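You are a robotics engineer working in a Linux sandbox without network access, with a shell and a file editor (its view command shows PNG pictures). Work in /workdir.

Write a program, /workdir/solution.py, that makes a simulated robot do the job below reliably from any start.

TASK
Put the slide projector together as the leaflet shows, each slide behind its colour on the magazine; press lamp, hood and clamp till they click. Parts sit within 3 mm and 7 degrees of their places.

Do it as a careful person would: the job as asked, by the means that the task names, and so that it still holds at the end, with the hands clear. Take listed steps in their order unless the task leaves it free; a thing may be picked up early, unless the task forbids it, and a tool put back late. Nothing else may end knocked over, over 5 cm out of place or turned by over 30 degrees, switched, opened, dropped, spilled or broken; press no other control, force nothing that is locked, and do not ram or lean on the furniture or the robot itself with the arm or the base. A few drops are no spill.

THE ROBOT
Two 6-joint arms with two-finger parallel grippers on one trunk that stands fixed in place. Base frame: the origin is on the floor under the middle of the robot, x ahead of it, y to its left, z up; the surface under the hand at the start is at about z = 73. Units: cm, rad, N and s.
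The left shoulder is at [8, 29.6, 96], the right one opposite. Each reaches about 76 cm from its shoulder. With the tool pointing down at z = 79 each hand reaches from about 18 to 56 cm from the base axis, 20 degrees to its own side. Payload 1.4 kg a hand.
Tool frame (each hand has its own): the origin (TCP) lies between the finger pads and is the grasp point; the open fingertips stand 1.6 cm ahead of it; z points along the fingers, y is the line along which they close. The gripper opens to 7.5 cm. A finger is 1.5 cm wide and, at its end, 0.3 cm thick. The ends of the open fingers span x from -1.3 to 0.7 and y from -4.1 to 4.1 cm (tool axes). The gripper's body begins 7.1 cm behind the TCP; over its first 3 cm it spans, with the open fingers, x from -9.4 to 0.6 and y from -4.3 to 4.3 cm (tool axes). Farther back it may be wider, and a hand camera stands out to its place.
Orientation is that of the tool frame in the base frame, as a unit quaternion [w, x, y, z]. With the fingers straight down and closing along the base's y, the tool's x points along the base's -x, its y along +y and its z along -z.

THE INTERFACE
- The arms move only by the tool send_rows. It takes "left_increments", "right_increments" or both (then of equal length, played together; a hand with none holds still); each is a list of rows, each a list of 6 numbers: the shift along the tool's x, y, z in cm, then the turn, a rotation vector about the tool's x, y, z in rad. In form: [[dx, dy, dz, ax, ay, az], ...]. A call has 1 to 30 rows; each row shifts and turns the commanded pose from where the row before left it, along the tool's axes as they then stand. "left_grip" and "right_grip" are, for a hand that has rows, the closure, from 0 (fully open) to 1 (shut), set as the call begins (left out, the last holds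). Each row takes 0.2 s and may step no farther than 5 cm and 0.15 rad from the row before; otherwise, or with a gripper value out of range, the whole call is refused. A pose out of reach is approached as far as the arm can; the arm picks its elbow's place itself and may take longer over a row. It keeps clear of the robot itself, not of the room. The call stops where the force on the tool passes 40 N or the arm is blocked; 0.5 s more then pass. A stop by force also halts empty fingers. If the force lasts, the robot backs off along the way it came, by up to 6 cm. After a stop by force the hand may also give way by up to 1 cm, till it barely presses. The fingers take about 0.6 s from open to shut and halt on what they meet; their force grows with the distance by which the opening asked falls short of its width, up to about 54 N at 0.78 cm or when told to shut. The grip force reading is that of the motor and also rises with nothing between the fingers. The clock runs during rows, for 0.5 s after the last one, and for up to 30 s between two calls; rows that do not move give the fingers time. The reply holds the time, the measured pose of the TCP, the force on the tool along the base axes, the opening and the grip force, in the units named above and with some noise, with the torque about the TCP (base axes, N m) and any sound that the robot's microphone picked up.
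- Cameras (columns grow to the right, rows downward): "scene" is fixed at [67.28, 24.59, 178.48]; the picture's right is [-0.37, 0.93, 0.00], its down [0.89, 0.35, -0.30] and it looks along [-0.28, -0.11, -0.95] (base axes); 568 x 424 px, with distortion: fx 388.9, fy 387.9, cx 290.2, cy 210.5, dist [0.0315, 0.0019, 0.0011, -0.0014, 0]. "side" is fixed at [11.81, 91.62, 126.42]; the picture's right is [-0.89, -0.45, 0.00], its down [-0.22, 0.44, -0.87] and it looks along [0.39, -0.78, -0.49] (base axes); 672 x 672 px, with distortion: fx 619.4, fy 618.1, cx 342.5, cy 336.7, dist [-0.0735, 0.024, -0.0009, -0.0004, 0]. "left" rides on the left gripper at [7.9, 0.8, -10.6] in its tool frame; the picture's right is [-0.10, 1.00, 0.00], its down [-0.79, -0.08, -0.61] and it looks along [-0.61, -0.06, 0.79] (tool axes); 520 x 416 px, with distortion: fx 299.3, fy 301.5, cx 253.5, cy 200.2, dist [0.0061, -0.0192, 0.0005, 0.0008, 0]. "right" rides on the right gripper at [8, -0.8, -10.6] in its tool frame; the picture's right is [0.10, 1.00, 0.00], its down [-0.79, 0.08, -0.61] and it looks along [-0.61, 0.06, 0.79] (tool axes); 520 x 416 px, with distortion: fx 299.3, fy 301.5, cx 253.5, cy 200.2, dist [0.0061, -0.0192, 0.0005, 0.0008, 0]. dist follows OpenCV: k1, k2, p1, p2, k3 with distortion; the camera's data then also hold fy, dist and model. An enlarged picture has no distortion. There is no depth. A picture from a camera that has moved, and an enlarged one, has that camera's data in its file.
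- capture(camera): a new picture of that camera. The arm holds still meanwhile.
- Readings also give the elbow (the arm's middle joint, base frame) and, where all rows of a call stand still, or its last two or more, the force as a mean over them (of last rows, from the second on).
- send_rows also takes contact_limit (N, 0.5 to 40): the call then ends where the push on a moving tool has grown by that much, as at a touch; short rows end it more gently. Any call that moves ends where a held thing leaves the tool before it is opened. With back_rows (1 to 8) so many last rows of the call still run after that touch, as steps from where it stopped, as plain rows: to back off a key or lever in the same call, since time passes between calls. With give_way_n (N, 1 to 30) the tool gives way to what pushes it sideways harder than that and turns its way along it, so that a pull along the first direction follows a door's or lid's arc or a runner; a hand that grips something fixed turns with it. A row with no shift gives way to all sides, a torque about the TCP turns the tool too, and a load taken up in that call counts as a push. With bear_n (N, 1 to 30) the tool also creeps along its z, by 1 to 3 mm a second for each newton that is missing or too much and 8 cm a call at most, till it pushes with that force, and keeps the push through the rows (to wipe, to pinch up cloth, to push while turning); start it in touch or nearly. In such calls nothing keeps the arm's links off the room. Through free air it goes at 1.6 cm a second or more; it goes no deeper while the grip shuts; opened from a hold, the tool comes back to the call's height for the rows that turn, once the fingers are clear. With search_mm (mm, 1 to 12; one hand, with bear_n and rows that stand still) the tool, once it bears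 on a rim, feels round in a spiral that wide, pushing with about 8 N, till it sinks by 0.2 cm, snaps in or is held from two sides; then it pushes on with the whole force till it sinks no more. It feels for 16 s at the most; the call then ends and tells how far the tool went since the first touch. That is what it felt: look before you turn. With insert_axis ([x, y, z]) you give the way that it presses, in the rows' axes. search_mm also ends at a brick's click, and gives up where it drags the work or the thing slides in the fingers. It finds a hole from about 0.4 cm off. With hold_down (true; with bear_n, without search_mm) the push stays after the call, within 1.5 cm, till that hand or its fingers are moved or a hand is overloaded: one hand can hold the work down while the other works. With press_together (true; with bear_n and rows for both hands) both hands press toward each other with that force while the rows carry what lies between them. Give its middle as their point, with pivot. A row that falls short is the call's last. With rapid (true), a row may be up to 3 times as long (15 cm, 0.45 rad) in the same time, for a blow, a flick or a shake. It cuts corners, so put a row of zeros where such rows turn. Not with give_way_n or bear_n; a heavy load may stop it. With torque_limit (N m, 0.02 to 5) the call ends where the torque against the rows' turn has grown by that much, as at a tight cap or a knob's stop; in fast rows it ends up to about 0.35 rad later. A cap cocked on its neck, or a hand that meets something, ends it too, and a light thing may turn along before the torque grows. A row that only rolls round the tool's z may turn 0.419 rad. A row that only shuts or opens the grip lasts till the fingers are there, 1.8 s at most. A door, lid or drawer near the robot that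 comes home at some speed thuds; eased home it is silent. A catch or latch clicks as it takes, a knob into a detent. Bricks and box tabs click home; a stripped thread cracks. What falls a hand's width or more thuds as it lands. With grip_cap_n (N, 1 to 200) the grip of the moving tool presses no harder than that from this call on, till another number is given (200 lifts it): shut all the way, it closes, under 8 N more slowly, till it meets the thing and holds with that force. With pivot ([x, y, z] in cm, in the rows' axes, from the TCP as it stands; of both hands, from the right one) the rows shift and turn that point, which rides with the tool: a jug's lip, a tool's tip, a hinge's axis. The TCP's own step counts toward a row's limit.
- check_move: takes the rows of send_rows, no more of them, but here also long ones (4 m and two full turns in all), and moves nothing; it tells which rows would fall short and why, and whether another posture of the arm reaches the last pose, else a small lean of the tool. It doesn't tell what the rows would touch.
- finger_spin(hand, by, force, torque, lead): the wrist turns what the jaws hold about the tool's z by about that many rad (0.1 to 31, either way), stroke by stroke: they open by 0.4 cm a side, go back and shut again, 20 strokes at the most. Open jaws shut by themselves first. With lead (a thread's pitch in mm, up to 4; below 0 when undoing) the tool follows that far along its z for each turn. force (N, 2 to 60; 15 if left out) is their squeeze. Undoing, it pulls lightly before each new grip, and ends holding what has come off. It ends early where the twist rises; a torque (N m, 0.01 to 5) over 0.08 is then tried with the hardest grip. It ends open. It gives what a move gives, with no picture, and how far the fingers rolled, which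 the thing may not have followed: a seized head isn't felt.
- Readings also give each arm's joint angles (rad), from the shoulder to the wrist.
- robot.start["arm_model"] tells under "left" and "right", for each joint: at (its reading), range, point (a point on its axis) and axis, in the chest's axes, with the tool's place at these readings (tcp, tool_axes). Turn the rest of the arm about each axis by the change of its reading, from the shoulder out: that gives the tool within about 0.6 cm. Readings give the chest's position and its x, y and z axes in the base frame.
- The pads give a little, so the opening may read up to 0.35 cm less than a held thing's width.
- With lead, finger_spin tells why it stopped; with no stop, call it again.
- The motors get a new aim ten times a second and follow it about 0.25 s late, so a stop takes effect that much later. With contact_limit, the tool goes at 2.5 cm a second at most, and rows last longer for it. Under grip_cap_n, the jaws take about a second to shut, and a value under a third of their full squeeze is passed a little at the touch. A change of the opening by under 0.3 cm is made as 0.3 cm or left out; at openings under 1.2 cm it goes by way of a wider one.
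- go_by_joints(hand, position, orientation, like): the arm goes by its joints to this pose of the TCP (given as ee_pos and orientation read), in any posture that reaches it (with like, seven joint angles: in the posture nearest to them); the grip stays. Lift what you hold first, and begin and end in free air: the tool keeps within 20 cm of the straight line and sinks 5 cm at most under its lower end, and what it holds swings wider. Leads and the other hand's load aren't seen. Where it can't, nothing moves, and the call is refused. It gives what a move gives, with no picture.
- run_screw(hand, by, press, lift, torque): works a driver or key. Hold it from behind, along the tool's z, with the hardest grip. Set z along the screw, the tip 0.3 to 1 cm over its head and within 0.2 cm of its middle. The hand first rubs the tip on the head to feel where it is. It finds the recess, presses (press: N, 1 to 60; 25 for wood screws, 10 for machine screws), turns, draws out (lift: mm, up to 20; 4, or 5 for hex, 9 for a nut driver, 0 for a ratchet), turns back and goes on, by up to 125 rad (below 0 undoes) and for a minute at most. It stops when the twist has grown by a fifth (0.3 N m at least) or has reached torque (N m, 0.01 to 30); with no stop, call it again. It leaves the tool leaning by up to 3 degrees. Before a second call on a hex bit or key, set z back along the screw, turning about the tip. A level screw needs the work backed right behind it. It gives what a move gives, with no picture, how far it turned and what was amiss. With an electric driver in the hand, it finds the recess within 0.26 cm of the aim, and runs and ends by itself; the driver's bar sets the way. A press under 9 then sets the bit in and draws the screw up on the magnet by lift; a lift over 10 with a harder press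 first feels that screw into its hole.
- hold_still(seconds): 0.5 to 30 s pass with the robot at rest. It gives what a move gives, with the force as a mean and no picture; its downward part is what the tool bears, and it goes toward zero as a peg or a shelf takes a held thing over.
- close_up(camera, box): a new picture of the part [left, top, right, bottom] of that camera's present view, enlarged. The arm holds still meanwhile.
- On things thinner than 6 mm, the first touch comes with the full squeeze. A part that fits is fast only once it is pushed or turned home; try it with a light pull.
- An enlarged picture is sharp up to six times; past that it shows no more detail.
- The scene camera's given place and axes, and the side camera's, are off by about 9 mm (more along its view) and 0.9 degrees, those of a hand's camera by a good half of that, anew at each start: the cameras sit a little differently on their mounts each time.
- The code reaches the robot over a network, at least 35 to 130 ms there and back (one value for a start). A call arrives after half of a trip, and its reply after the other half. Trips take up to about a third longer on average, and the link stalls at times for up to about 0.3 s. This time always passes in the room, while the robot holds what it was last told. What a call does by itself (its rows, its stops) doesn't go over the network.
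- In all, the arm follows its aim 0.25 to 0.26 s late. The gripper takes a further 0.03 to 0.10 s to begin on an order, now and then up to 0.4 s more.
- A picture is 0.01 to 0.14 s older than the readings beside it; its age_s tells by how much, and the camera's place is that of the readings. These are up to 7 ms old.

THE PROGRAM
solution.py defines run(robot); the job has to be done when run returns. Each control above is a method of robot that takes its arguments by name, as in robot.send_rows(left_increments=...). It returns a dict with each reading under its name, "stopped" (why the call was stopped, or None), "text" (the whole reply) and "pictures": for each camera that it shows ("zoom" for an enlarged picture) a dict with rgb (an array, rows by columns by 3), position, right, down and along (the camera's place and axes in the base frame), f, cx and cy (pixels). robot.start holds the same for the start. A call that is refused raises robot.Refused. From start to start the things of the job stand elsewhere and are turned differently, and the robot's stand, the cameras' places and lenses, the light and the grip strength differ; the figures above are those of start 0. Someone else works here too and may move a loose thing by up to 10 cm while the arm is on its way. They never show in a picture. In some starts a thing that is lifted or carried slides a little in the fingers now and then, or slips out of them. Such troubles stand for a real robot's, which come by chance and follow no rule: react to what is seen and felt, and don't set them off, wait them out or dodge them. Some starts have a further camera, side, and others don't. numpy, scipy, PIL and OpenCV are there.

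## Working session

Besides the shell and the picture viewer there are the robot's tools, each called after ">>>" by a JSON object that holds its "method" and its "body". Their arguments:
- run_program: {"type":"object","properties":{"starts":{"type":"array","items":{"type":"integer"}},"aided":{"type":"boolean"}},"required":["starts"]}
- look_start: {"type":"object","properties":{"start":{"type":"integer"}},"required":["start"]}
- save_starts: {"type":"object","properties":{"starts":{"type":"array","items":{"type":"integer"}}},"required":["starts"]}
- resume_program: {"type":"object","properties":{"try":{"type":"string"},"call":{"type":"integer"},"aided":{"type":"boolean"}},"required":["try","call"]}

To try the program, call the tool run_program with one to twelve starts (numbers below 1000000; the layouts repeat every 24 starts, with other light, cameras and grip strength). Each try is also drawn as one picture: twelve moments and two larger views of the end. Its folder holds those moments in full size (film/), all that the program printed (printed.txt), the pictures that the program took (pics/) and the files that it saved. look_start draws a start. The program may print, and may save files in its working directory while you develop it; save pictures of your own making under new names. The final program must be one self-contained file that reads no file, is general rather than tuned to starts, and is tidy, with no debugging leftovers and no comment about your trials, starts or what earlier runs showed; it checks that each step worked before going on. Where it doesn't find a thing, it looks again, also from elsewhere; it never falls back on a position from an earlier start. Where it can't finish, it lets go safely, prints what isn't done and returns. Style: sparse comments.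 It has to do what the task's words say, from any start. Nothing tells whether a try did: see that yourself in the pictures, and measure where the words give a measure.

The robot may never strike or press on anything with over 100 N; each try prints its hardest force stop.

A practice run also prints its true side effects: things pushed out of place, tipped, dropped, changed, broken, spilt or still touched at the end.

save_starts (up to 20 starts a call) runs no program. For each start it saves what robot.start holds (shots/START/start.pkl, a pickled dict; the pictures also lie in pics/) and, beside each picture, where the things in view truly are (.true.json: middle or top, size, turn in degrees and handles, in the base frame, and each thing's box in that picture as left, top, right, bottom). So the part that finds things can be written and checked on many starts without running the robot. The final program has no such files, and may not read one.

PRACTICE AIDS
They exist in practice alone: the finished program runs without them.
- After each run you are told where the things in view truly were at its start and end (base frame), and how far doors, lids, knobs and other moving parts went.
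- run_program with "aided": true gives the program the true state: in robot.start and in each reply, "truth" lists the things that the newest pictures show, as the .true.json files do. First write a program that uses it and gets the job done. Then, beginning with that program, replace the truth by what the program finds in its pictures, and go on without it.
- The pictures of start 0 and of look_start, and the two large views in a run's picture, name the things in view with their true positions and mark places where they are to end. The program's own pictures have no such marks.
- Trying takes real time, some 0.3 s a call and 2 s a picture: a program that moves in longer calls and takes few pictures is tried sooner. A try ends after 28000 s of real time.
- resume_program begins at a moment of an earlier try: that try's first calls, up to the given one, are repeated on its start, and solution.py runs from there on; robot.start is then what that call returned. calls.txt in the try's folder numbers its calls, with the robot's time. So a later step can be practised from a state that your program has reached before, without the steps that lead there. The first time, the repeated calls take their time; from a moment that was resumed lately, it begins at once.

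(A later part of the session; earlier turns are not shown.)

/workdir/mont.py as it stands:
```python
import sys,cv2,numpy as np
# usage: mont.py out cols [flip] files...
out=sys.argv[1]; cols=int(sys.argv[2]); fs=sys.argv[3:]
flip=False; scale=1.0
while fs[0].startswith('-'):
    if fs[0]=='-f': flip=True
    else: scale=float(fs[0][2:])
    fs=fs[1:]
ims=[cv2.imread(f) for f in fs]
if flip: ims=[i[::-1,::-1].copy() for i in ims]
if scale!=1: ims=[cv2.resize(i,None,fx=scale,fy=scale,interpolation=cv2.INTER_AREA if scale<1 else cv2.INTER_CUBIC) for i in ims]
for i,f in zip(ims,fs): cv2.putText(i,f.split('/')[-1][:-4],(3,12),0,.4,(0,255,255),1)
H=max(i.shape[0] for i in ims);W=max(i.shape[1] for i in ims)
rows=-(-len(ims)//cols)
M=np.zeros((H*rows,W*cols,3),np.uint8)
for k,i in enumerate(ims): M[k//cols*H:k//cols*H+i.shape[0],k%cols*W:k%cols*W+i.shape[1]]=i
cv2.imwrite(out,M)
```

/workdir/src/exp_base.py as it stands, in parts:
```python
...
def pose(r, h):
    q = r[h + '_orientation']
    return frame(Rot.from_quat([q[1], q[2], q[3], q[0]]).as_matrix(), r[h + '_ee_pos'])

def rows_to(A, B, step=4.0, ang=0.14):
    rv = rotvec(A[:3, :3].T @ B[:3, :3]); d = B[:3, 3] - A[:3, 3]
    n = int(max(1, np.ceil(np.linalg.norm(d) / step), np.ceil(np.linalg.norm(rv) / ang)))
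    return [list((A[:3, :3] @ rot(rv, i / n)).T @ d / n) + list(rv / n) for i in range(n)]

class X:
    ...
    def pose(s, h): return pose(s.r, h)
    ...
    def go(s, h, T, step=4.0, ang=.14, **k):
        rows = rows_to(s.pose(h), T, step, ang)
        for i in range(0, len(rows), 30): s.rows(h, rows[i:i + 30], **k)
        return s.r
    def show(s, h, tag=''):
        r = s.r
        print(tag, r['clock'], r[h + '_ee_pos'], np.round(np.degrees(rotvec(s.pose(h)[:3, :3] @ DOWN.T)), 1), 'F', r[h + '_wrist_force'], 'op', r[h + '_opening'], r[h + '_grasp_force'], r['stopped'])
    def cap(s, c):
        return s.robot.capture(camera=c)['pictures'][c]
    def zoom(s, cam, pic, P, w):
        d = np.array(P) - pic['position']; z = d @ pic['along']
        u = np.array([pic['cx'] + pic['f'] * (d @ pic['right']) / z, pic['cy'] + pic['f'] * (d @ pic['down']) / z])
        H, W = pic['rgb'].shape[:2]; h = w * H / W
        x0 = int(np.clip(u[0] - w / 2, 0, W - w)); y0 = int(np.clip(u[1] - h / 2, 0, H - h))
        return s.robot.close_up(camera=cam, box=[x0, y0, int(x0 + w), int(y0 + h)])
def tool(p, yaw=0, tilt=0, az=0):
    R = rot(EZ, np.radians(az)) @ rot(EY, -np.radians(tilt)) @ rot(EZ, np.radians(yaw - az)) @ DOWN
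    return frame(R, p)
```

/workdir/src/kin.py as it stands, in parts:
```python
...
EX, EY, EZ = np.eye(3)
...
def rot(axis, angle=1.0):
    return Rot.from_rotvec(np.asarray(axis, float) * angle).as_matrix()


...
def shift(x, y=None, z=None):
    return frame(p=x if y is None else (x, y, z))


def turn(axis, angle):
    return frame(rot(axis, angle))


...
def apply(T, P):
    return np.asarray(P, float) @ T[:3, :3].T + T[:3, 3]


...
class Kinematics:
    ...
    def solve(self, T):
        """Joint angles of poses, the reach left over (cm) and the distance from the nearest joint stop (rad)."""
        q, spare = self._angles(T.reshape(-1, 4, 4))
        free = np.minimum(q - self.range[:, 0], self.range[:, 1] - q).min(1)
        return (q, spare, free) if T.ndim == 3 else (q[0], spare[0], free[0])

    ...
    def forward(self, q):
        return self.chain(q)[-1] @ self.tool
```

```bash
cd /workdir; grep -E '^(go|zero|ax|grip|low|press)' runs/006_start0/printed.txt; P=runs/006_start0/pics; ls $P/*.png; python3 mont.py v/a.png 3 $(ls $P/*left.png | tail -3) $P/*zoom.png
```

```text
go 1.2 [33.95, 26.08, 88.09] [ 0.2 -0.3  0.1] F [-0.2, 0.1, 0.9] op 7.49 0.1 None
zero 1.9 [33.94, 26.06, 88.1] [ 0.2 -0.3  0.1] F [-0.2, 0.8, 0.7] op 7.49 0.1 None
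zero 2.7 [33.94, 26.06, 88.1] [ 0.2 -0.3  0.1] F [0.1, -0.2, 0.7] op 7.49 0.0 None
zero 3.5 [33.94, 26.06, 88.1] [ 0.2 -0.3  0.1] F [0.9, -0.4, 0.2] op 7.49 0.1 None
ax0 0.05 4.2 [33.92, 26.0, 88.14] [ 0.2 -0.2  0.1] F [0.1, 0.2, 0.5] op 7.49 0.2 None
ax0 0.05 5.0 [33.93, 26.01, 88.13] [ 0.2 -0.2  0.1] F [0.0, -0.1, -0.1] op 7.49 0.0 None
ax0 0.05 5.8 [33.93, 26.01, 88.13] [ 0.2 -0.2  0.1] F [-0.8, -0.3, 0.3] op 7.49 0.1 None
ax0 0.05 6.5 [33.93, 26.01, 88.13] [ 0.2 -0.2  0.1] F [-1.0, -0.1, 0.5] op 7.49 0.2 None
ax0 0.05 7.3 [33.78, 26.03, 88.03] [0.2 0.  0.1] F [0.0, -0.2, 0.9] op 7.49 0.0 None
ax0 -0.05 8.1 [33.77, 25.98, 88.02] [0.2 0.1 0. ] F [-0.6, 0.2, -0.2] op 7.49 0.1 None
ax0 -0.05 8.8 [33.78, 25.99, 87.96] [0.2 0.1 0. ] F [-0.4, -0.3, -0.2] op 7.49 0.0 None
ax0 -0.05 9.6 [33.78, 25.99, 87.96] [0.2 0.1 0. ] F [-0.8, -0.8, -0.4] op 7.49 0.0 None
ax0 -0.05 10.3 [33.91, 26.02, 88.01] [0.2 0.  0.1] F [-0.9, 0.5, 0.1] op 7.49 0.2 None
ax0 -0.05 11.1 [34.01, 25.99, 88.06] [ 0.2 -0.1  0.1] F [-2.2, 0.2, -0.8] op 7.49 0.0 None
ax0 0.2 11.9 [33.92, 26.02, 88.0] [0.2 0.  0.1] F [0.0, -0.9, 0.8] op 7.49 0.0 None
ax0 0.2 12.6 [33.51, 25.98, 87.94] [0.2 0.3 0. ] F [1.1, -0.3, 0.7] op 7.49 0.1 None
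ax0 0.2 13.4 [33.34, 26.02, 87.94] [0.2 0.3 0. ] F [0.0, -0.2, -0.8] op 7.49 0.0 None
ax0 -0.2 14.2 [33.46, 26.05, 88.03] [0.2 0.1 0.1] F [-1.2, -1.1, 0.5] op 7.49 0.0 None
ax0 -0.2 14.9 [33.73, 26.01, 88.04] [0.2 0.  0.1] F [-0.9, -0.1, 0.7] op 7.49 0.0 None
ax0 -0.2 15.7 [33.95, 25.99, 88.06] [ 0.2 -0.2  0.1] F [-0.9, -0.1, 0.0] op 7.49 0.0 None
ax1 0.05 16.4 [33.95, 25.99, 88.06] [ 0.2 -0.2  0.1] F [-1.4, 0.0, -0.1] op 7.49 0.2 None
ax1 0.05 17.2 [33.98, 26.1, 88.07] [ 0.2 -0.2  0.1] F [-1.4, 0.0, 0.1] op 7.49 0.1 None
ax1 0.05 18.0 [33.98, 26.11, 88.08] [ 0.2 -0.2  0.1] F [-0.1, 0.4, 0.3] op 7.49 0.1 None
ax1 0.05 18.7 [33.98, 26.12, 88.08] [ 0.2 -0.2  0.1] F [-0.3, -0.1, 0.3] op 7.49 0.1 None
ax1 0.05 19.5 [33.98, 26.12, 88.08] [ 0.2 -0.2  0.1] F [-0.4, -0.5, 0.4] op 7.49 0.0 None
ax1 -0.05 20.3 [33.98, 26.12, 88.08] [ 0.2 -0.2  0.1] F [-0.2, -0.4, 0.1] op 7.49 0.1 None
ax1 -0.05 21.0 [33.97, 26.09, 88.05] [ 0.2 -0.2  0.1] F [-0.2, -0.3, -0.1] op 7.49 0.1 None
ax1 -0.05 21.8 [33.97, 26.09, 88.05] [ 0.2 -0.2  0.1] F [-0.3, 0.2, -0.2] op 7.49 0.2 None
ax1 -0.05 22.6 [33.94, 26.04, 88.07] [ 0.2 -0.1  0. ] F [-0.2, 0.2, -0.1] op 7.49 0.1 None
ax1 -0.05 23.3 [33.94, 26.04, 88.07] [ 0.2 -0.1  0. ] F [0.0, 0.4, -0.6] op 7.49 0.1 None
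ax1 0.2 24.1 [34.02, 26.1, 88.07] [ 0.2 -0.2  0.1] F [-1.1, 0.3, 0.4] op 7.49 0.1 None
ax1 0.2 24.9 [34.06, 26.31, 88.1] [ 0.2 -0.2  0.1] F [0.7, 0.2, -0.4] op 7.49 0.0 None
ax1 0.2 25.6 [34.05, 26.56, 88.07] [ 0.2 -0.2  0.1] F [-0.5, 0.3, -0.7] op 7.49 0.1 None
ax1 -0.2 26.4 [34.01, 26.41, 88.09] [ 0.2 -0.1  0. ] F [0.1, 0.3, -1.4] op 7.49 0.2 None
ax1 -0.2 27.1 [34.03, 26.29, 88.07] [ 0.2 -0.2  0. ] F [-1.0, 0.5, 0.1] op 7.49 0.0 None
ax1 -0.2 27.9 [34.0, 26.03, 88.07] [ 0.2 -0.2  0. ] F [-0.1, 0.3, 0.8] op 7.49 0.1 None
ax2 0.05 28.7 [34.0, 26.03, 88.07] [ 0.2 -0.1  0. ] F [0.0, -0.4, -0.4] op 7.49 0.0 None
ax2 0.05 29.4 [34.06, 26.06, 87.99] [ 0.2 -0.2  0.1] F [1.0, 0.1, 1.2] op 7.49 0.2 None
ax2 0.05 30.2 [34.04, 26.04, 87.95] [ 0.2 -0.2  0. ] F [1.0, -1.0, 0.0] op 7.49 0.1 None
ax2 0.05 31.0 [34.03, 26.06, 87.95] [ 0.2 -0.2  0.1] F [0.6, -0.4, -0.5] op 7.49 0.0 None
ax2 0.05 31.7 [34.0, 26.04, 87.92] [ 0.2 -0.2  0.1] F [0.0, 0.6, 0.5] op 7.49 0.0 None
ax2 -0.05 32.5 [34.0, 26.04, 87.92] [ 0.2 -0.2  0.1] F [0.0, 0.2, -0.3] op 7.49 0.2 None
ax2 -0.05 33.3 [34.0, 26.04, 87.92] [ 0.2 -0.2  0.1] F [0.1, -0.4, 0.4] op 7.49 0.0 None
ax2 -0.05 34.0 [33.95, 26.04, 87.94] [0.2 0.  0.1] F [-1.1, 0.2, -0.5] op 7.49 0.0 None
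ax2 -0.05 34.8 [33.95, 26.03, 87.94] [0.2 0.  0.1] F [0.2, 0.6, -0.1] op 7.49 0.0 None
ax2 -0.05 35.5 [33.95, 26.03, 87.94] [0.2 0.  0.1] F [-1.0, 0.0, -0.7] op 7.49 0.1 None
ax2 0.2 36.3 [33.99, 26.06, 87.93] [ 0.2 -0.1  0.1] F [0.6, -0.9, 0.7] op 7.49 0.2 None
ax2 0.2 37.1 [33.95, 26.07, 87.73] [ 0.2 -0.1  0.1] F [-1.7, 1.4, 0.4] op 7.49 0.0 None
ax2 0.2 37.9 [33.87, 26.08, 87.58] [ 0.2 -0.1  0.1] F [0.3, -0.7, 0.5] op 7.49 0.0 None
ax2 -0.2 38.6 [33.84, 26.1, 87.59] [0.2 0.  0.1] F [0.0, -0.4, -0.3] op 7.49 0.1 None
ax2 -0.2 39.4 [33.94, 26.07, 87.79] [ 0.2 -0.1  0.1] F [-0.6, -0.3, -0.6] op 7.49 0.1 None
ax2 -0.2 40.1 [33.94, 26.02, 87.94] [0.2 0.1 0.1] F [-0.7, -0.1, -1.0] op 7.49 0.1 None
grip 0 40.9 [33.95, 26.03, 87.94] [0.2 0.  0.1] F [-0.1, 0.2, 0.0] op 7.49 0.0 None
grip 0.3 42.0 [33.94, 26.06, 87.94] [0.2 0.1 0.1] F [0.6, -0.4, 0.0] op 5.31 0.1 None
grip 0.6 43.0 [33.95, 26.02, 87.96] [0.2 0.1 0.1] F [-0.2, 0.3, -0.3] op 3.0 0.0 None
grip 0.8 44.0 [33.95, 26.05, 87.96] [0.2 0.1 0.2] F [-0.1, -0.5, -0.7] op 1.49 0.0 None
grip 0.9 44.8 [33.99, 26.1, 87.95] [0.2 0.  0.3] F [0.7, 0.0, 0.6] op 0.79 0.1 None
grip 0.95 45.8 [33.98, 26.09, 87.96] [0.2 0.  0. ] F [-0.2, -0.3, 0.1] op 0.3 0.0 None
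grip 1 47.0 [33.98, 26.1, 87.96] [0.2 0.  0. ] F [-0.1, -0.6, 0.6] op 0.0 41.8 None
low 48.3 [34.11, 25.91, 76.55] [ 0.  -0.3  0. ] F [0.2, -0.2, 0.4] op 0.0 41.6 None
press 49.5 [34.03, 25.87, 76.22] [ 0.1 -0.1  0.1] F [-1.2, -0.7, 0.3] op 0.0 41.1 None
press 50.7 [34.1, 25.86, 76.0] [ 0.  -0.2  0.1] F [-0.2, -0.4, 0.2] op 0.0 41.6 None
press 51.8 [34.02, 25.83, 75.62] [ 0.1 -0.1  0.1] F [-0.2, 1.5, 0.8] op 0.0 41.3 None
press 53.0 [34.08, 25.86, 75.49] [ 0.  -0.2  0.1] F [1.1, 0.1, -0.6] op 0.0 41.2 None
press 54.1 [34.13, 25.89, 75.19] [ 0.  -0.2  0.1] F [-0.4, -0.3, 0.1] op 0.0 41.7 None
press 55.3 [34.01, 25.91, 74.85] [ 0.1 -0.1  0.1] F [-0.5, 0.2, 0.6] op 0.0 41.9 None
press 56.5 [33.99, 25.88, 74.49] [0.1 0.  0.1] F [0.1, 0.4, 1.9] op 0.0 41.3 None
press 57.6 [34.01, 25.91, 74.47] [0.1 0.  0.2] F [-1.5, 1.0, 4.1] op 0.0 41.5 None
press 58.8 [34.01, 25.91, 74.45] [0.1 0.1 0.2] F [0.1, -0.2, 4.7] op 0.0 41.7 None
press 60.0 [34.01, 25.92, 74.44] [0.1 0.1 0.2] F [-0.9, 0.4, 7.0] op 0.0 41.6 None
press 61.1 [34.04, 25.97, 74.42] [0.1 0.1 0.2] F [-1.6, 0.2, 9.3] op 0.0 41.4 None
press 62.3 [34.03, 25.94, 74.4] [0.1 0.1 0.2] F [-1.8, 0.7, 11.6] op 0.0 41.5 None
press 63.5 [34.03, 25.95, 74.38] [0.1 0.2 0.2] F [-2.7, 0.1, 14.7] op 0.0 41.4 None
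press 64.6 [34.05, 25.89, 74.37] [0.2 0.6 0.1] F [-1.8, 1.0, 16.0] op 0.0 41.5 None
runs/006_start0/pics/000_left.png
runs/006_start0/pics/000_right.png
runs/006_start0/pics/000_scene.png
runs/006_start0/pics/000_side.png
runs/006_start0/pics/061_left.png
runs/006_start0/pics/062_zoom.png
runs/006_start0/pics/066_left.png
runs/006_start0/pics/067_zoom.png
runs/006_start0/pics/072_left.png
runs/006_start0/pics/073_zoom.png
```

View /workdir/v/a.png

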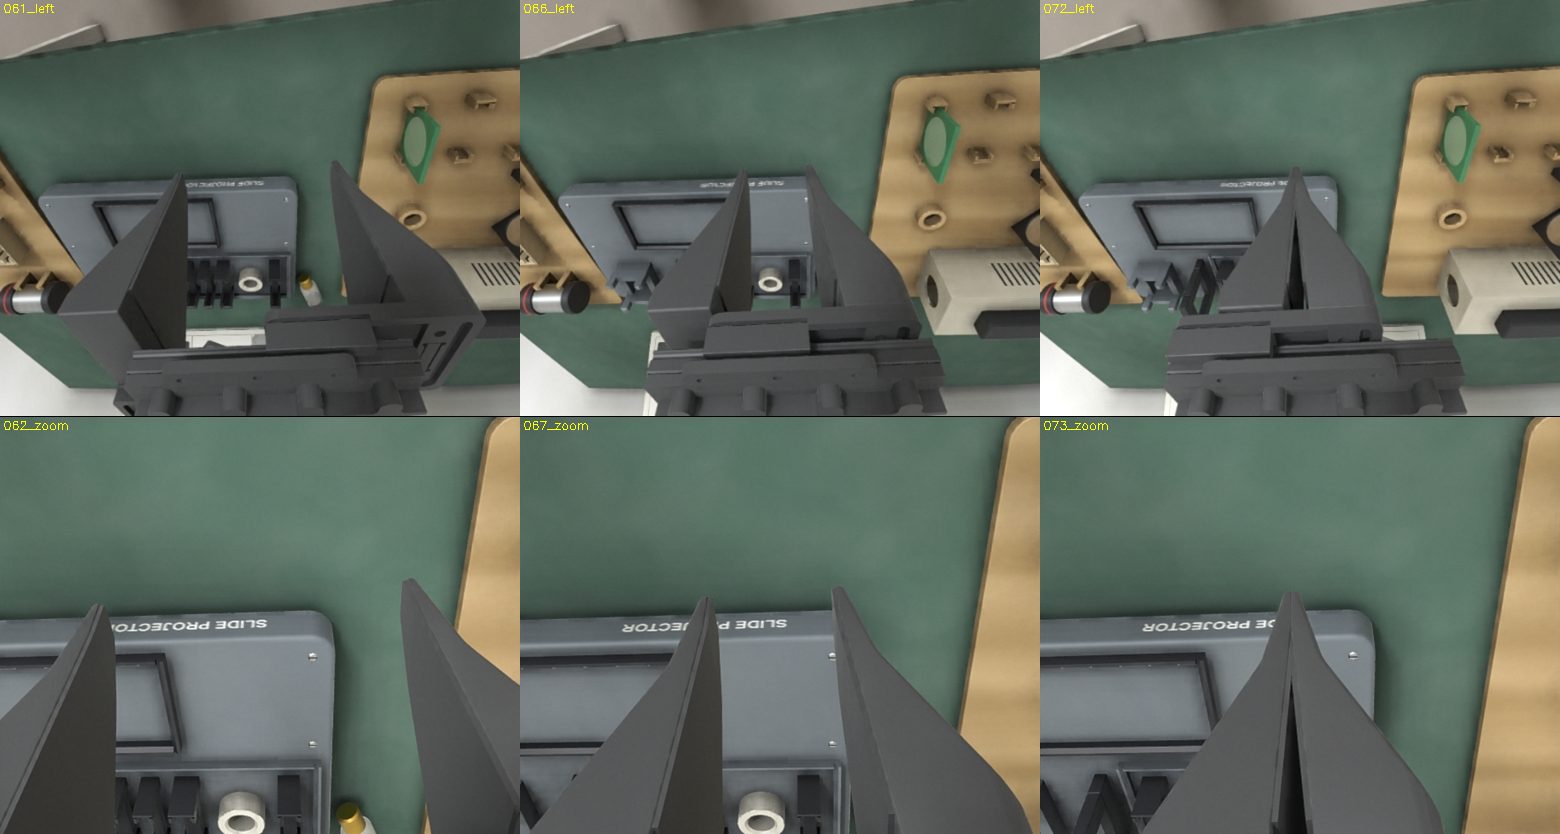

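```bash
cd /workdir
cat >> src/exp_base.py <<'EOF'
CAM = {'left': np.array([7.9, .8, -10.6]), 'right': np.array([8, -.8, -10.6])}
def view(h, P, dist, yaw=0, tilt=0, az=0):
    T = tool([0, 0, 0], yaw, tilt, az)
    T[:3, 3] = np.array(P) - T[:3, :3] @ (CAM[h] + dist * np.array([-.33, 0, .944]))
    return T
def ok(x, h, T):
    q, spare, free = x.K[h].solve(T)
    return spare > .4 and free > .05
def goj(x, h, T, zmin=90):
    K = x.K[h]; A = x.pose(h)
    q0, q1 = K.solve(A)[0], K.solve(T)[0]
    n = int(max(np.abs(q1 - q0).max() / .1, np.linalg.norm(T[:3, 3] - A[:3, 3]) / 3, 1)) + 1
    rows = []
    for i in range(1, n + 1):
        B = K.forward(q0 + (q1 - q0) * i / n) if i < n else T
        rows += rows_to(A, B); A = B
    for i in range(0, len(rows), 30): x.rows(h, rows[i:i + 30])
EOF
cat > e2.py <<'EOF'
def run(robot):
    x = X(robot)
    tr = {t['name']: t for t in robot.start['truth']} if isinstance(robot.start['truth'], list) else robot.start['truth']
    c = np.array(tr['slide projector']['centre']); c[2] = 77
    R = rot(EZ, np.radians(tr['slide projector']['yaw']))
    park = {'left': tool([22, 50, 100], 50), 'right': tool([22, -50, 100], -50)}
    for h in park: goj(x, h, park[h])
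    pic = x.cap('scene')
    for L in ([-6, 4, 0], [6, 4, 0], [0, -3, 0]): x.zoom('scene', pic, c + R @ L, 95)
    for h, s in (('left', -1), ('right', 1)):
        az = 35 * s
        for L, yaw, tilt, a, dist in (([-6, 4, 0], 0, 0, 0, 24), ([-6, 4, 0], 0, 25, 0, 23), ([-4, 4, 0], 90 * s, 0, 0, 24), ([-4, 4, 0], 90 * s, 25, 90 * s, 23), ([-4, 4, 0], 45 * s, 30, 45 * s, 23),
                                ([8, 4, 0], 45 * s, 25, 45 * s, 23), ([8, 4, 0], 0, 20, 0, 23), ([8, 4, 0], 90 * s, 20, 90 * s, 23), ([0, -4, 0], 0, 0, 0, 25), ([0, -4, 0], -70 * s, 0, 0, 25), ([0, 0, 0], 120 * s, 10, az, 26), ([0, 0, 0], -60 * s, 20, az, 26)):
            P = c + R @ L
            T = view(h, P, dist, yaw, tilt, a)
            if not ok(x, h, T) or T[2, 3] < 86:
                print('skip', h, L, yaw, tilt, T[:3, 3]); continue
            goj(x, h, T); x.rows(h, [[0] * 6]); x.show(h, str((L, yaw, tilt)))
            pic = x.cap(h); x.zoom(h, pic, P, 220)
        goj(x, h, park[h])
    # the left gripper as the right camera sees it
    goj(x, 'left', tool([40, 8, 95], 0))
    for T in (view('right', [42, 8, 100], 30, 80, 45, 80), view('right', [42, 8, 100], 26, 65, 50, 65)):
        print(T[:3, 3], ok(x, 'right', T))
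    pic = x.cap('side'); x.zoom('side', pic, [42, 8, 103], 250)
    for yaw in (-60, -90, -120, 45):
        goj(x, 'left', tool([36, 20, 92], yaw))
        pic = x.cap('side'); x.zoom('side', pic, [36, 20, 100], 250)
EOF
cat src/kin.py src/exp_base.py e2.py > solution.py
```

```text
(no output)
```

>>> {"method": "run_program", "body": {"starts": [15], "aided": true}}

```text
start 15: the program ran to its end; ended at 126 s after 97 calls; force stops 0; side effects: none; picture: runs/007_start15/film.png
truly, at the start (base frame, cm): slide projector middle [44.5, 6.0, 77.8], turned -90.0 degrees; lamp mirror middle [34.0, 40.2, 76.3], turned -88.0 degrees; condenser middle [47.5, 34.8, 76.3], turned -9.0 degrees; heat filter middle [34.6, 25.2, 76.3], turned -88.0 degrees; condenser middle [42.4, 39.4, 76.3], turned -147.0 degrees; projection lens middle [53.5, -11.8, 75.7], turned -37.0 degrees; slide magazine middle [44.0, -23.3, 75.1], turned -90.0 degrees; green slide middle [34.0, -23.0, 76.3], turned -90.0 degrees; red slide middle [34.0, -14.0, 76.3], turned -90.0 degrees; white slide middle [34.0, -32.0, 76.3], turned -90.0 degrees; blue slide middle [34.0, -26.0, 76.3], turned -90.0 degrees; yellow slide middle [34.0, -20.0, 76.3], turned -90.0 degrees; purple slide middle [34.0, -29.0, 76.3], turned -90.0 degrees; orange slide middle [34.0, -17.0, 76.3], turned -90.0 degrees; projector lamp middle [40.8, 25.7, 74.9], turned 81.0 degrees; lamp hood middle [62.2, 36.2, 77.9], turned 41.0 degrees
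truly, at the end (base frame, cm): slide projector middle [44.5, 6.0, 77.8], turned -90.0 degrees; lamp mirror middle [34.0, 40.2, 76.3], turned -88.0 degrees; condenser middle [47.5, 34.8, 76.3], turned -9.0 degrees; heat filter middle [34.6, 25.2, 76.3], turned -88.0 degrees; condenser middle [42.4, 39.4, 76.3], turned -147.0 degrees; projection lens middle [53.5, -11.8, 75.7], turned -37.0 degrees; slide magazine middle [44.0, -23.3, 75.1], turned -90.0 degrees; green slide middle [34.0, -23.0, 76.3], turned -90.0 degrees; red slide middle [34.0, -14.0, 76.3], turned -90.0 degrees; white slide middle [34.0, -32.0, 76.3], turned -90.0 degrees; blue slide middle [34.0, -26.0, 76.3], turned -90.0 degrees; yellow slide middle [34.0, -20.0, 76.3], turned -90.0 degrees; purple slide middle [34.0, -29.0, 76.3], turned -90.0 degrees; orange slide middle [34.0, -17.0, 76.3], turned -90.0 degrees; projector lamp middle [40.8, 25.7, 74.9], turned 81.0 degrees; lamp hood middle [62.2, 36.2, 77.9], turned 41.0 degrees
skip left [-6, 4, 0] 0 0 [48.48  11.2   89.056]
([-6, 4, 0], 0, 25) 11.8 [44.13, 11.34, 87.56] [ -0.1 -25.1  -0.3] F [-0.4, -0.1, 0.6] op 7.5 0.1 None
([-4, 4, 0], -90, 0) 16.4 [47.76, 10.08, 88.92] [  0.4   0.1 -89.5] F [-0.6, 0.9, 0.2] op 7.5 0.1 None
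([-4, 4, 0], -90, 25) 19.2 [47.72, 14.35, 86.83] [-19.5 -19.5 -88.7] F [0.7, -0.5, 0.3] op 7.5 0.0 None
([-4, 4, 0], -45, 30) 22.6 [44.29, 13.1, 86.83] [-12.  -28.2 -44. ] F [0.7, -0.6, -0.8] op 7.5 0.1 None
([8, 4, 0], -45, 25) 25.2 [44.65, 0.54, 87.63] [-10.2 -24.2 -44. ] F [-0.7, 0.4, -0.5] op 7.5 0.1 None
([8, 4, 0], 0, 20) 28.6 [45.07, -2.67, 87.46] [  0.2 -20.    0. ] F [-1.1, 0.2, 0.2] op 7.5 0.1 None
([8, 4, 0], -90, 20) 33.6 [47.73, 1.41, 87.48] [-15.6 -15.3 -89.3] F [-0.7, 1.3, -0.1] op 7.5 0.1 None
([0, -4, 0], 0, 0) 38.4 [40.12, 5.19, 89.68] [-0.2  0.1 -0.2] F [0.5, -1.5, 0.5] op 7.5 0.1 None
([0, -4, 0], 70, 0) 42.4 [41.08, 5.44, 90.14] [ 0.1  0.1 70. ] F [0.7, 0.0, -0.3] op 7.5 0.1 None
([0, 0, 0], -120, 10) 51.1 [42.08, 8.61, 90.5] [   5.3  -10.7 -119. ] F [-0.5, -0.3, 0.7] op 7.5 0.0 None
([0, 0, 0], 60, 20) 58.7 [40.98, 7.44, 90.49] [-19.2  -8.9  58.8] F [1.7, -0.1, -0.2] op 7.5 0.0 None
skip right [-6, 4, 0] 0 0 [48.58  12.8   89.056]
skip right [-6, 4, 0] 0 25 [44.17545207 12.8        87.24416562]
skip right [-4, 4, 0] 90 0 [47.7   10.08  89.056]
skip right [-4, 4, 0] 90 25 [47.7         5.67545207 87.24416562]
([-4, 4, 0], 45, 30) 69.4 [44.42, 6.88, 86.93] [ 11.4 -28.2  43.8] F [-0.1, -1.9, -0.6] op 7.5 0.1 None
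([8, 4, 0], 45, 25) 71.8 [45.02, -4.11, 86.81] [  9.5 -23.6  44.2] F [1.8, 0.3, 0.4] op 7.5 0.0 None
([8, 4, 0], 0, 20) 75.2 [44.99, -1.54, 88.0] [  0.8 -20.4   0.2] F [-0.8, -0.3, -0.1] op 7.5 0.1 None
([8, 4, 0], 90, 20) 80.2 [47.71, -5.2, 87.56] [ 15.3 -15.4  88.7] F [-1.4, -0.6, -0.6] op 7.5 0.1 None
skip right [0, -4, 0] 0 0 [40.25  6.8  90.  ]
([0, -4, 0], -70, 0) 87.8 [41.15, 6.35, 89.95] [  0.4   0.2 -69.4] F [-0.1, -0.2, 0.0] op 7.5 0.1 None
([0, 0, 0], 120, 10) 96.4 [42.15, 3.61, 90.24] [ -4.8  -9.7 119.1] F [0.8, 1.1, 0.5] op 7.5 0.1 None
([0, 0, 0], -60, 20) 103.9 [40.78, 4.33, 90.44] [ 19.4  -8.9 -58.9] F [0.6, 0.5, -0.1] op 7.5 0.0 None
[ 38.80305708  -5.52374785 111.18642928] True
[ 36.60310307  -1.68072155 108.51872465] True
```

```bash
cd /workdir; ls runs/007*/pics/*.png | xargs -n1 basename | tr '\n' ' '
```

```text
000_left.png 000_right.png 000_scene.png 000_side.png 004_scene.png 005_zoom.png 006_zoom.png 007_zoom.png 010_left.png 011_zoom.png 015_left.png 016_zoom.png 020_left.png 021_zoom.png 024_left.png 025_zoom.png 029_left.png 030_zoom.png 033_left.png 034_zoom.png 038_left.png 039_zoom.png 043_left.png 044_zoom.png 047_left.png 048_zoom.png 053_left.png 054_zoom.png 058_left.png 059_zoom.png 064_right.png 065_zoom.png 068_right.png 069_zoom.png 073_right.png 074_zoom.png 078_right.png 079_zoom.png 083_right.png 084_zoom.png 089_right.png 090_zoom.png 094_right.png 095_zoom.png 099_side.png 100_zoom.png 103_side.png 104_zoom.png 106_side.png 107_zoom.png 109_side.png 110_zoom.png 113_side.png 114_zoom.png 
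```

```bash
cd /workdir; P=runs/007_start15/pics; python3 - <<'EOF'
import cv2,numpy as np
P='/workdir/runs/007_start15/pics/'
ims=[]
for n in ('011','016','021','025','030','034','039','044','065'):
    i=cv2.imread(P+n+'_zoom.png')[::-1,::-1]
    i=(255*(i/255.)**.6).astype(np.uint8).copy(); cv2.putText(i,n,(3,12),0,.4,(0,255,255),1); ims.append(i[:416,:520])
cv2.imwrite('/workdir/v/a.png',np.vstack([np.hstack(ims[k:k+3]) for k in (0,3,6)]))
EOF
python3 mont.py v/b.png 3 -s0.75 $P/100_zoom.png $P/104_zoom.png $P/107_zoom.png $P/110_zoom.png $P/114_zoom.png $P/103_side.png
```

```text
(no output)
```

View /workdir/v/a.png

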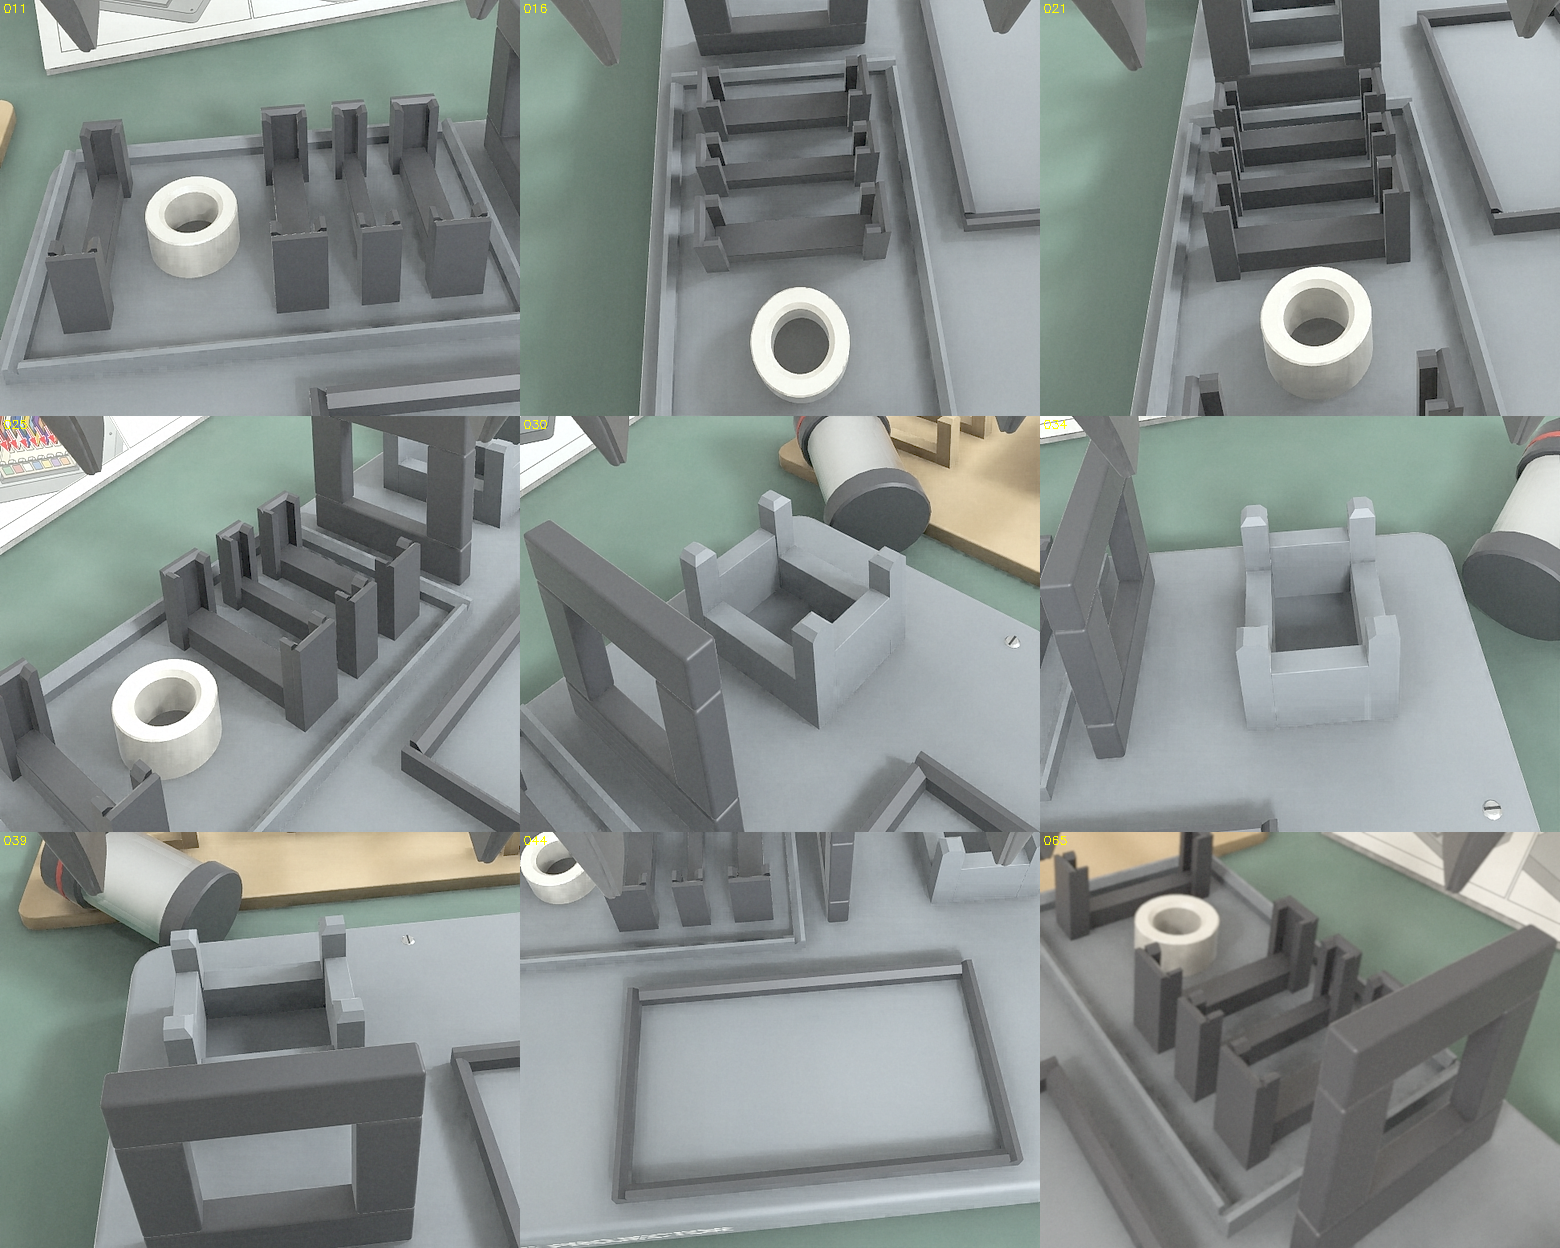

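View /workdir/v/b.png

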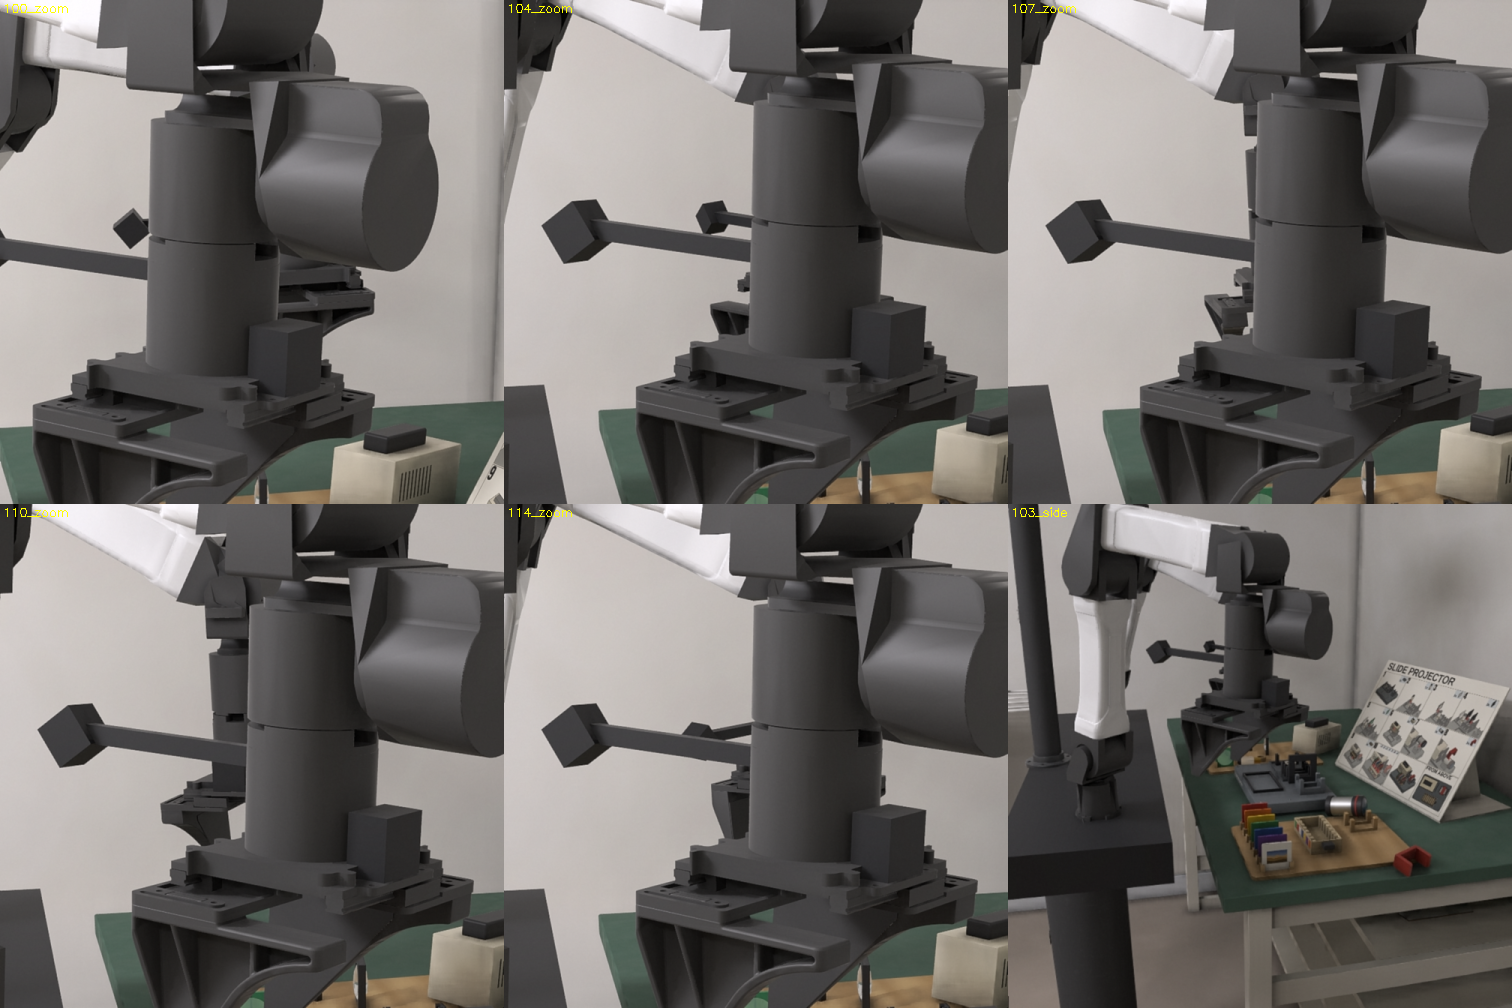

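```bash
cd /workdir; cat > e3.py <<'EOF'
def run(robot):
    x = X(robot)
    tr = {t['name']: t for t in robot.start['truth']}
    park = {'left': tool([22, 50, 100], 50), 'right': tool([22, -50, 100], -50)}
    for h in park: goj(x, h, park[h])
    pic = x.cap('scene')
    for n in ('slide projector', 'slide magazine', 'projection lens', 'lamp hood', 'projector lamp', 'heat filter', 'green slide'): x.zoom('scene', pic, tr[n]['centre'], 130 if n == 'slide projector' else 95)
    x.zoom('scene', pic, [48, -46, 74], 95)
    h = 'right'
    for roll, g in ((0, 0), (0, 1), (90, 0), (-90, 0)):
        T = tool([62, -12, 98], 15, 90, 15) @ turn(EZ, np.radians(roll))
        goj(x, h, T); x.rows(h, [[0] * 6], grip=g); x.show(h, 'gripper')
        pic = x.cap('scene'); x.zoom('scene', pic, apply(T, [-2, 0, -8]), 130)
    goj(x, h, park[h]); x.rows(h, [[0] * 6], grip=0)
    def views(h, P, L):
        for yaw, tilt, a, dist in L:
            T = view(h, P, dist, yaw, tilt, a)
            if not ok(x, h, T):
                print('skip', h, P, yaw, tilt, T[:3, 3]); continue
            goj(x, h, T); x.rows(h, [[0] * 6]); x.show(h, str((P, yaw, tilt)))
            pic = x.cap(h); x.zoom(h, pic, P, 180)
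    views('right', tr['slide magazine']['centre'], [(0, 0, 0, 24), (0, 35, 0, 24), (80, 0, 0, 24), (70, 25, 70, 24), (-70, 25, -70, 24)])
    views('right', tr['projection lens']['centre'], [(0, 15, 0, 23), (70, 20, 50, 24), (-70, 20, -50, 24)])
    views('right', [48, -46, 74], [(-20, 10, -20, 22), (-90, 15, -90, 22), (60, 15, 60, 22)])
    views('right', tr['blue slide']['centre'], [(-60, 20, -60, 23)])
    goj(x, h, park[h])
    views('left', tr['lamp hood']['centre'], [(0, 20, 0, 30), (-70, 20, -50, 30), (70, 20, 50, 30)])
    views('left', [41, 24, 76], [(0, 10, 0, 24), (-70, 20, -70, 24), (70, 20, 70, 24)])
    views('left', tr['lamp mirror']['centre'], [(-70, 20, -70, 23), (70, 20, 70, 23)])
    views('left', tr['projector lamp']['centre'], [(0, 0, 0, 20), (-80, 10, -80, 20)])
    goj(x, 'left', park['left'])
    c = np.array(tr['slide projector']['centre']); yaw = tr['slide projector']['yaw']
    G = c + rot(EZ, np.radians(yaw)) @ [3.5, 4, 0]; G[2] = 82.4
    h = 'right'
    T = tool(G, yaw + 90, 20, yaw + 90)
    goj(x, h, shift(0, 0, 8) @ T); x.rows(h, [[0] * 6], grip=.6); x.go(h, T, step=1.5, contact_limit=8); x.show(h, 'at gate')
    x.cap(h)
    x.rows(h, [[0] * 6], grip=1); x.show(h, 'gripped')
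    for i in range(8):
        x.rows(h, [list(T[:3, :3].T @ [-.5, -.5, 0]) + [0, 0, 0]] * 2 + [[0] * 6] * 2); x.show(h, 'drag')
    for i in range(8):
        x.rows(h, [[0, 0, 0] + list(T[:3, :3].T @ [0, 0, .06])] * 2 + [[0] * 6] * 2); x.show(h, 'turn'); print(x.r['right_moment'])
    x.cap(h)
    x.rows(h, [[0] * 6], grip=.5); x.show(h, 'open')
    x.rows(h, [[0, 0, -3, 0, 0, 0]] * 3)
    x.cap('scene')
EOF
cat src/kin.py src/exp_base.py e3.py > solution.py
```

```text
(no output)
```

>>> {"method": "run_program", "body": {"starts": [2], "aided": true}}

```text
start 2: the program ran to its end; ended at 199 s after 146 calls; force stops 0; side effects: proj clamp on the floor; picture: runs/008_start2/film.png
truly, at the start (base frame, cm): slide projector middle [46.5, -2.1, 77.8], turned -92.0 degrees; lamp mirror middle [33.0, 31.9, 76.3], turned -89.0 degrees; condenser middle [44.6, 26.5, 76.3], turned 40.0 degrees; heat filter middle [33.4, 16.9, 76.3], turned -89.0 degrees; condenser middle [39.4, 22.8, 76.3], turned -172.0 degrees; projection lens middle [53.8, -29.6, 76.3], turned -94.0 degrees; slide magazine middle [43.5, -33.1, 75.1], turned -94.0 degrees; green slide middle [33.6, -32.0, 76.3], turned -94.0 degrees; red slide middle [34.3, -23.0, 76.3], turned -94.0 degrees; white slide middle [32.9, -41.0, 76.3], turned -94.0 degrees; blue slide middle [33.4, -35.0, 76.3], turned -94.0 degrees; yellow slide middle [33.8, -29.0, 76.3], turned -94.0 degrees; purple slide middle [33.1, -38.0, 76.3], turned -94.0 degrees; orange slide middle [34.1, -26.0, 76.3], turned -94.0 degrees; projector lamp middle [30.0, 4.7, 74.1], turned -95.0 degrees; lamp hood middle [57.6, 25.6, 78.1], turned 0.0 degrees
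truly, at the end (base frame, cm): slide projector middle [38.3, -10.3, 77.8], turned -68.0 degrees; lamp mirror middle [33.0, 31.9, 76.3], turned -89.0 degrees; condenser middle [44.6, 26.5, 76.3], turned 40.0 degrees; heat filter middle [33.4, 16.9, 76.3], turned -89.0 degrees; condenser middle [39.4, 22.8, 76.3], turned -172.0 degrees; projection lens middle [53.9, -31.2, 76.3], turned -86.0 degrees; slide magazine middle [44.1, -35.5, 75.1], turned -87.0 degrees; green slide middle [34.3, -36.6, 76.3], turned -86.0 degrees; red slide middle [33.6, -27.6, 76.3], turned -86.0 degrees; white slide middle [34.9, -45.6, 76.3], turned -86.0 degrees; blue slide middle [34.5, -39.6, 76.3], turned -86.0 degrees; yellow slide middle [34.1, -33.6, 76.3], turned -86.0 degrees; purple slide middle [34.7, -42.6, 76.3], turned -86.0 degrees; orange slide middle [33.8, -30.6, 76.3], turned -86.0 degrees; projector lamp middle [24.6, 2.5, 74.1], turned 60.0 degrees; lamp hood middle [57.6, 25.6, 78.1], turned 0.0 degrees
38.88, 27.57, 87.29] [-12.4 -17.7 -69.3] F [0.2, 0.4, 0.7] op 7.49 0.0 None
([41, 24, 76], 70, 20) 132.9 [40.28, 19.95, 87.56] [ 11.7 -17.5  69.4] F [0.4, -0.2, -1.1] op 7.49 0.0 None
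([33.0, 31.9, 76.3], -70, 20) 141.6 [31.07, 34.77, 86.78] [-12.  -16.8 -69.5] F [0.2, 0.1, -0.4] op 7.49 0.0 None
([33.0, 31.9, 76.3], 70, 20) 148.9 [32.49, 28.38, 86.95] [ 11.8 -17.2  69.2] F [-0.5, 0.5, 0.8] op 7.49 0.0 None
([30.0, 4.7, 74.1], 0, 0) 153.6 [31.65, 3.85, 82.36] [-0.1 -0.8  0.5] F [-0.2, -0.6, 0.5] op 7.49 0.0 None
([30.0, 4.7, 74.1], -80, 10) 157.9 [29.12, 4.88, 82.25] [ -6.9  -7.5 -79.9] F [1.0, 0.0, 0.4] op 7.49 0.0 None
at gate 172.0 [50.44, -5.67, 82.55] [ -0.1 -20.6  -2. ] F [1.2, 1.3, 0.1] op 3.0 0.0 None
gripped 173.2 [50.49, -5.33, 82.46] [ -0.2 -20.8  -0.9] F [1.0, 2.6, 0.8] op 0.8 54.8 None
drag 174.6 [50.44, -5.4, 82.38] [  1.  -23.   -0.9] F [2.7, 6.0, 0.6] op 0.84 55.1 None
drag 176.0 [50.3, -5.53, 82.33] [  2.3 -25.1  -1. ] F [4.5, 6.2, 0.3] op 0.87 54.9 None
drag 177.4 [50.0, -5.94, 82.26] [  3.6 -26.6  -1.6] F [6.3, 7.8, -0.4] op 0.91 54.9 None
drag 178.9 [49.32, -6.72, 82.26] [  4.2 -27.1  -2.1] F [6.2, 7.7, 0.0] op 0.91 54.6 None
drag 180.3 [48.41, -7.74, 82.23] [  4.2 -27.1  -2.3] F [7.6, 8.3, 0.4] op 0.91 55.0 None
drag 181.7 [47.3, -8.94, 82.21] [  3.9 -26.9  -2.3] F [6.6, 8.5, -0.5] op 0.91 55.0 None
drag 183.1 [46.25, -9.96, 82.21] [  3.7 -26.8  -2.3] F [5.7, 8.8, 0.0] op 0.91 54.9 None
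drag 184.6 [45.19, -11.09, 82.2] [  3.6 -26.5  -2.2] F [5.8, 7.8, 0.0] op 0.91 55.2 None
turn 186.0 [44.76, -11.29, 82.22] [  4.4 -25.3   1.4] F [4.7, 7.5, -0.3] op 0.91 54.8 None
[-0.6, 0.13, -0.72]
turn 187.4 [44.39, -11.4, 82.23] [  5.2 -24.7   6.4] F [2.9, 7.5, -0.6] op 0.99 54.4 None
[-0.48, 0.04, -1.03]
turn 188.8 [43.97, -11.5, 82.26] [  6.1 -23.7  13.1] F [1.4, 7.5, -0.1] op 1.06 54.9 None
[-0.54, -0.07, -1.07]
turn 190.3 [43.54, -11.71, 82.23] [  7.  -23.1  19.6] F [1.3, 8.1, -0.7] op 1.14 55.4 None
[-0.52, -0.1, -1.1]
turn 191.7 [43.26, -11.78, 82.23] [  7.9 -22.2  25.9] F [0.6, 6.6, 0.6] op 1.29 54.6 None
[-0.42, -0.04, -1.21]
turn 193.1 [43.05, -11.89, 82.25] [  9.4 -21.7  31.6] F [0.8, 7.0, -0.2] op 1.41 54.9 None
[-0.38, 0.07, -1.29]
turn 194.5 [42.87, -11.97, 82.3] [ 10.8 -20.8  38.3] F [-0.2, 6.9, -0.1] op 1.52 54.9 None
[-0.21, 0.07, -1.35]
turn 195.9 [42.77, -12.0, 82.39] [ 11.7 -20.4  44.4] F [1.6, 6.0, 0.5] op 1.67 55.5 None
[-0.12, 0.16, -1.37]
open 197.1 [42.67, -12.76, 82.21] [ 10.6 -20.1  51.9] F [0.2, 2.8, 0.5] op 3.76 0.6 None
```

```bash
cd /workdir; ls runs/008*/pics/*.png | xargs -n1 basename | tr '\n' ' '
```

```text
000_left.png 000_right.png 000_scene.png 000_side.png 004_scene.png 005_zoom.png 006_zoom.png 007_zoom.png 008_zoom.png 009_zoom.png 010_zoom.png 011_zoom.png 012_zoom.png 016_scene.png 017_zoom.png 020_scene.png 021_zoom.png 025_scene.png 026_zoom.png 031_scene.png 032_zoom.png 038_right.png 039_zoom.png 043_right.png 044_zoom.png 048_right.png 049_zoom.png 052_right.png 053_zoom.png 057_right.png 058_zoom.png 062_right.png 063_zoom.png 066_right.png 067_zoom.png 071_right.png 072_zoom.png 076_right.png 077_zoom.png 080_right.png 081_zoom.png 085_right.png 086_zoom.png 090_right.png 091_zoom.png 096_left.png 097_zoom.png 100_left.png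 101_zoom.png 106_left.png 107_zoom.png 110_left.png 111_zoom.png 115_left.png 116_zoom.png 120_left.png 121_zoom.png 126_left.png 127_zoom.png 131_left.png 132_zoom.png 135_left.png 136_zoom.png 140_left.png 141_zoom.png 147_right.png 168_right.png 171_scene.png 
```

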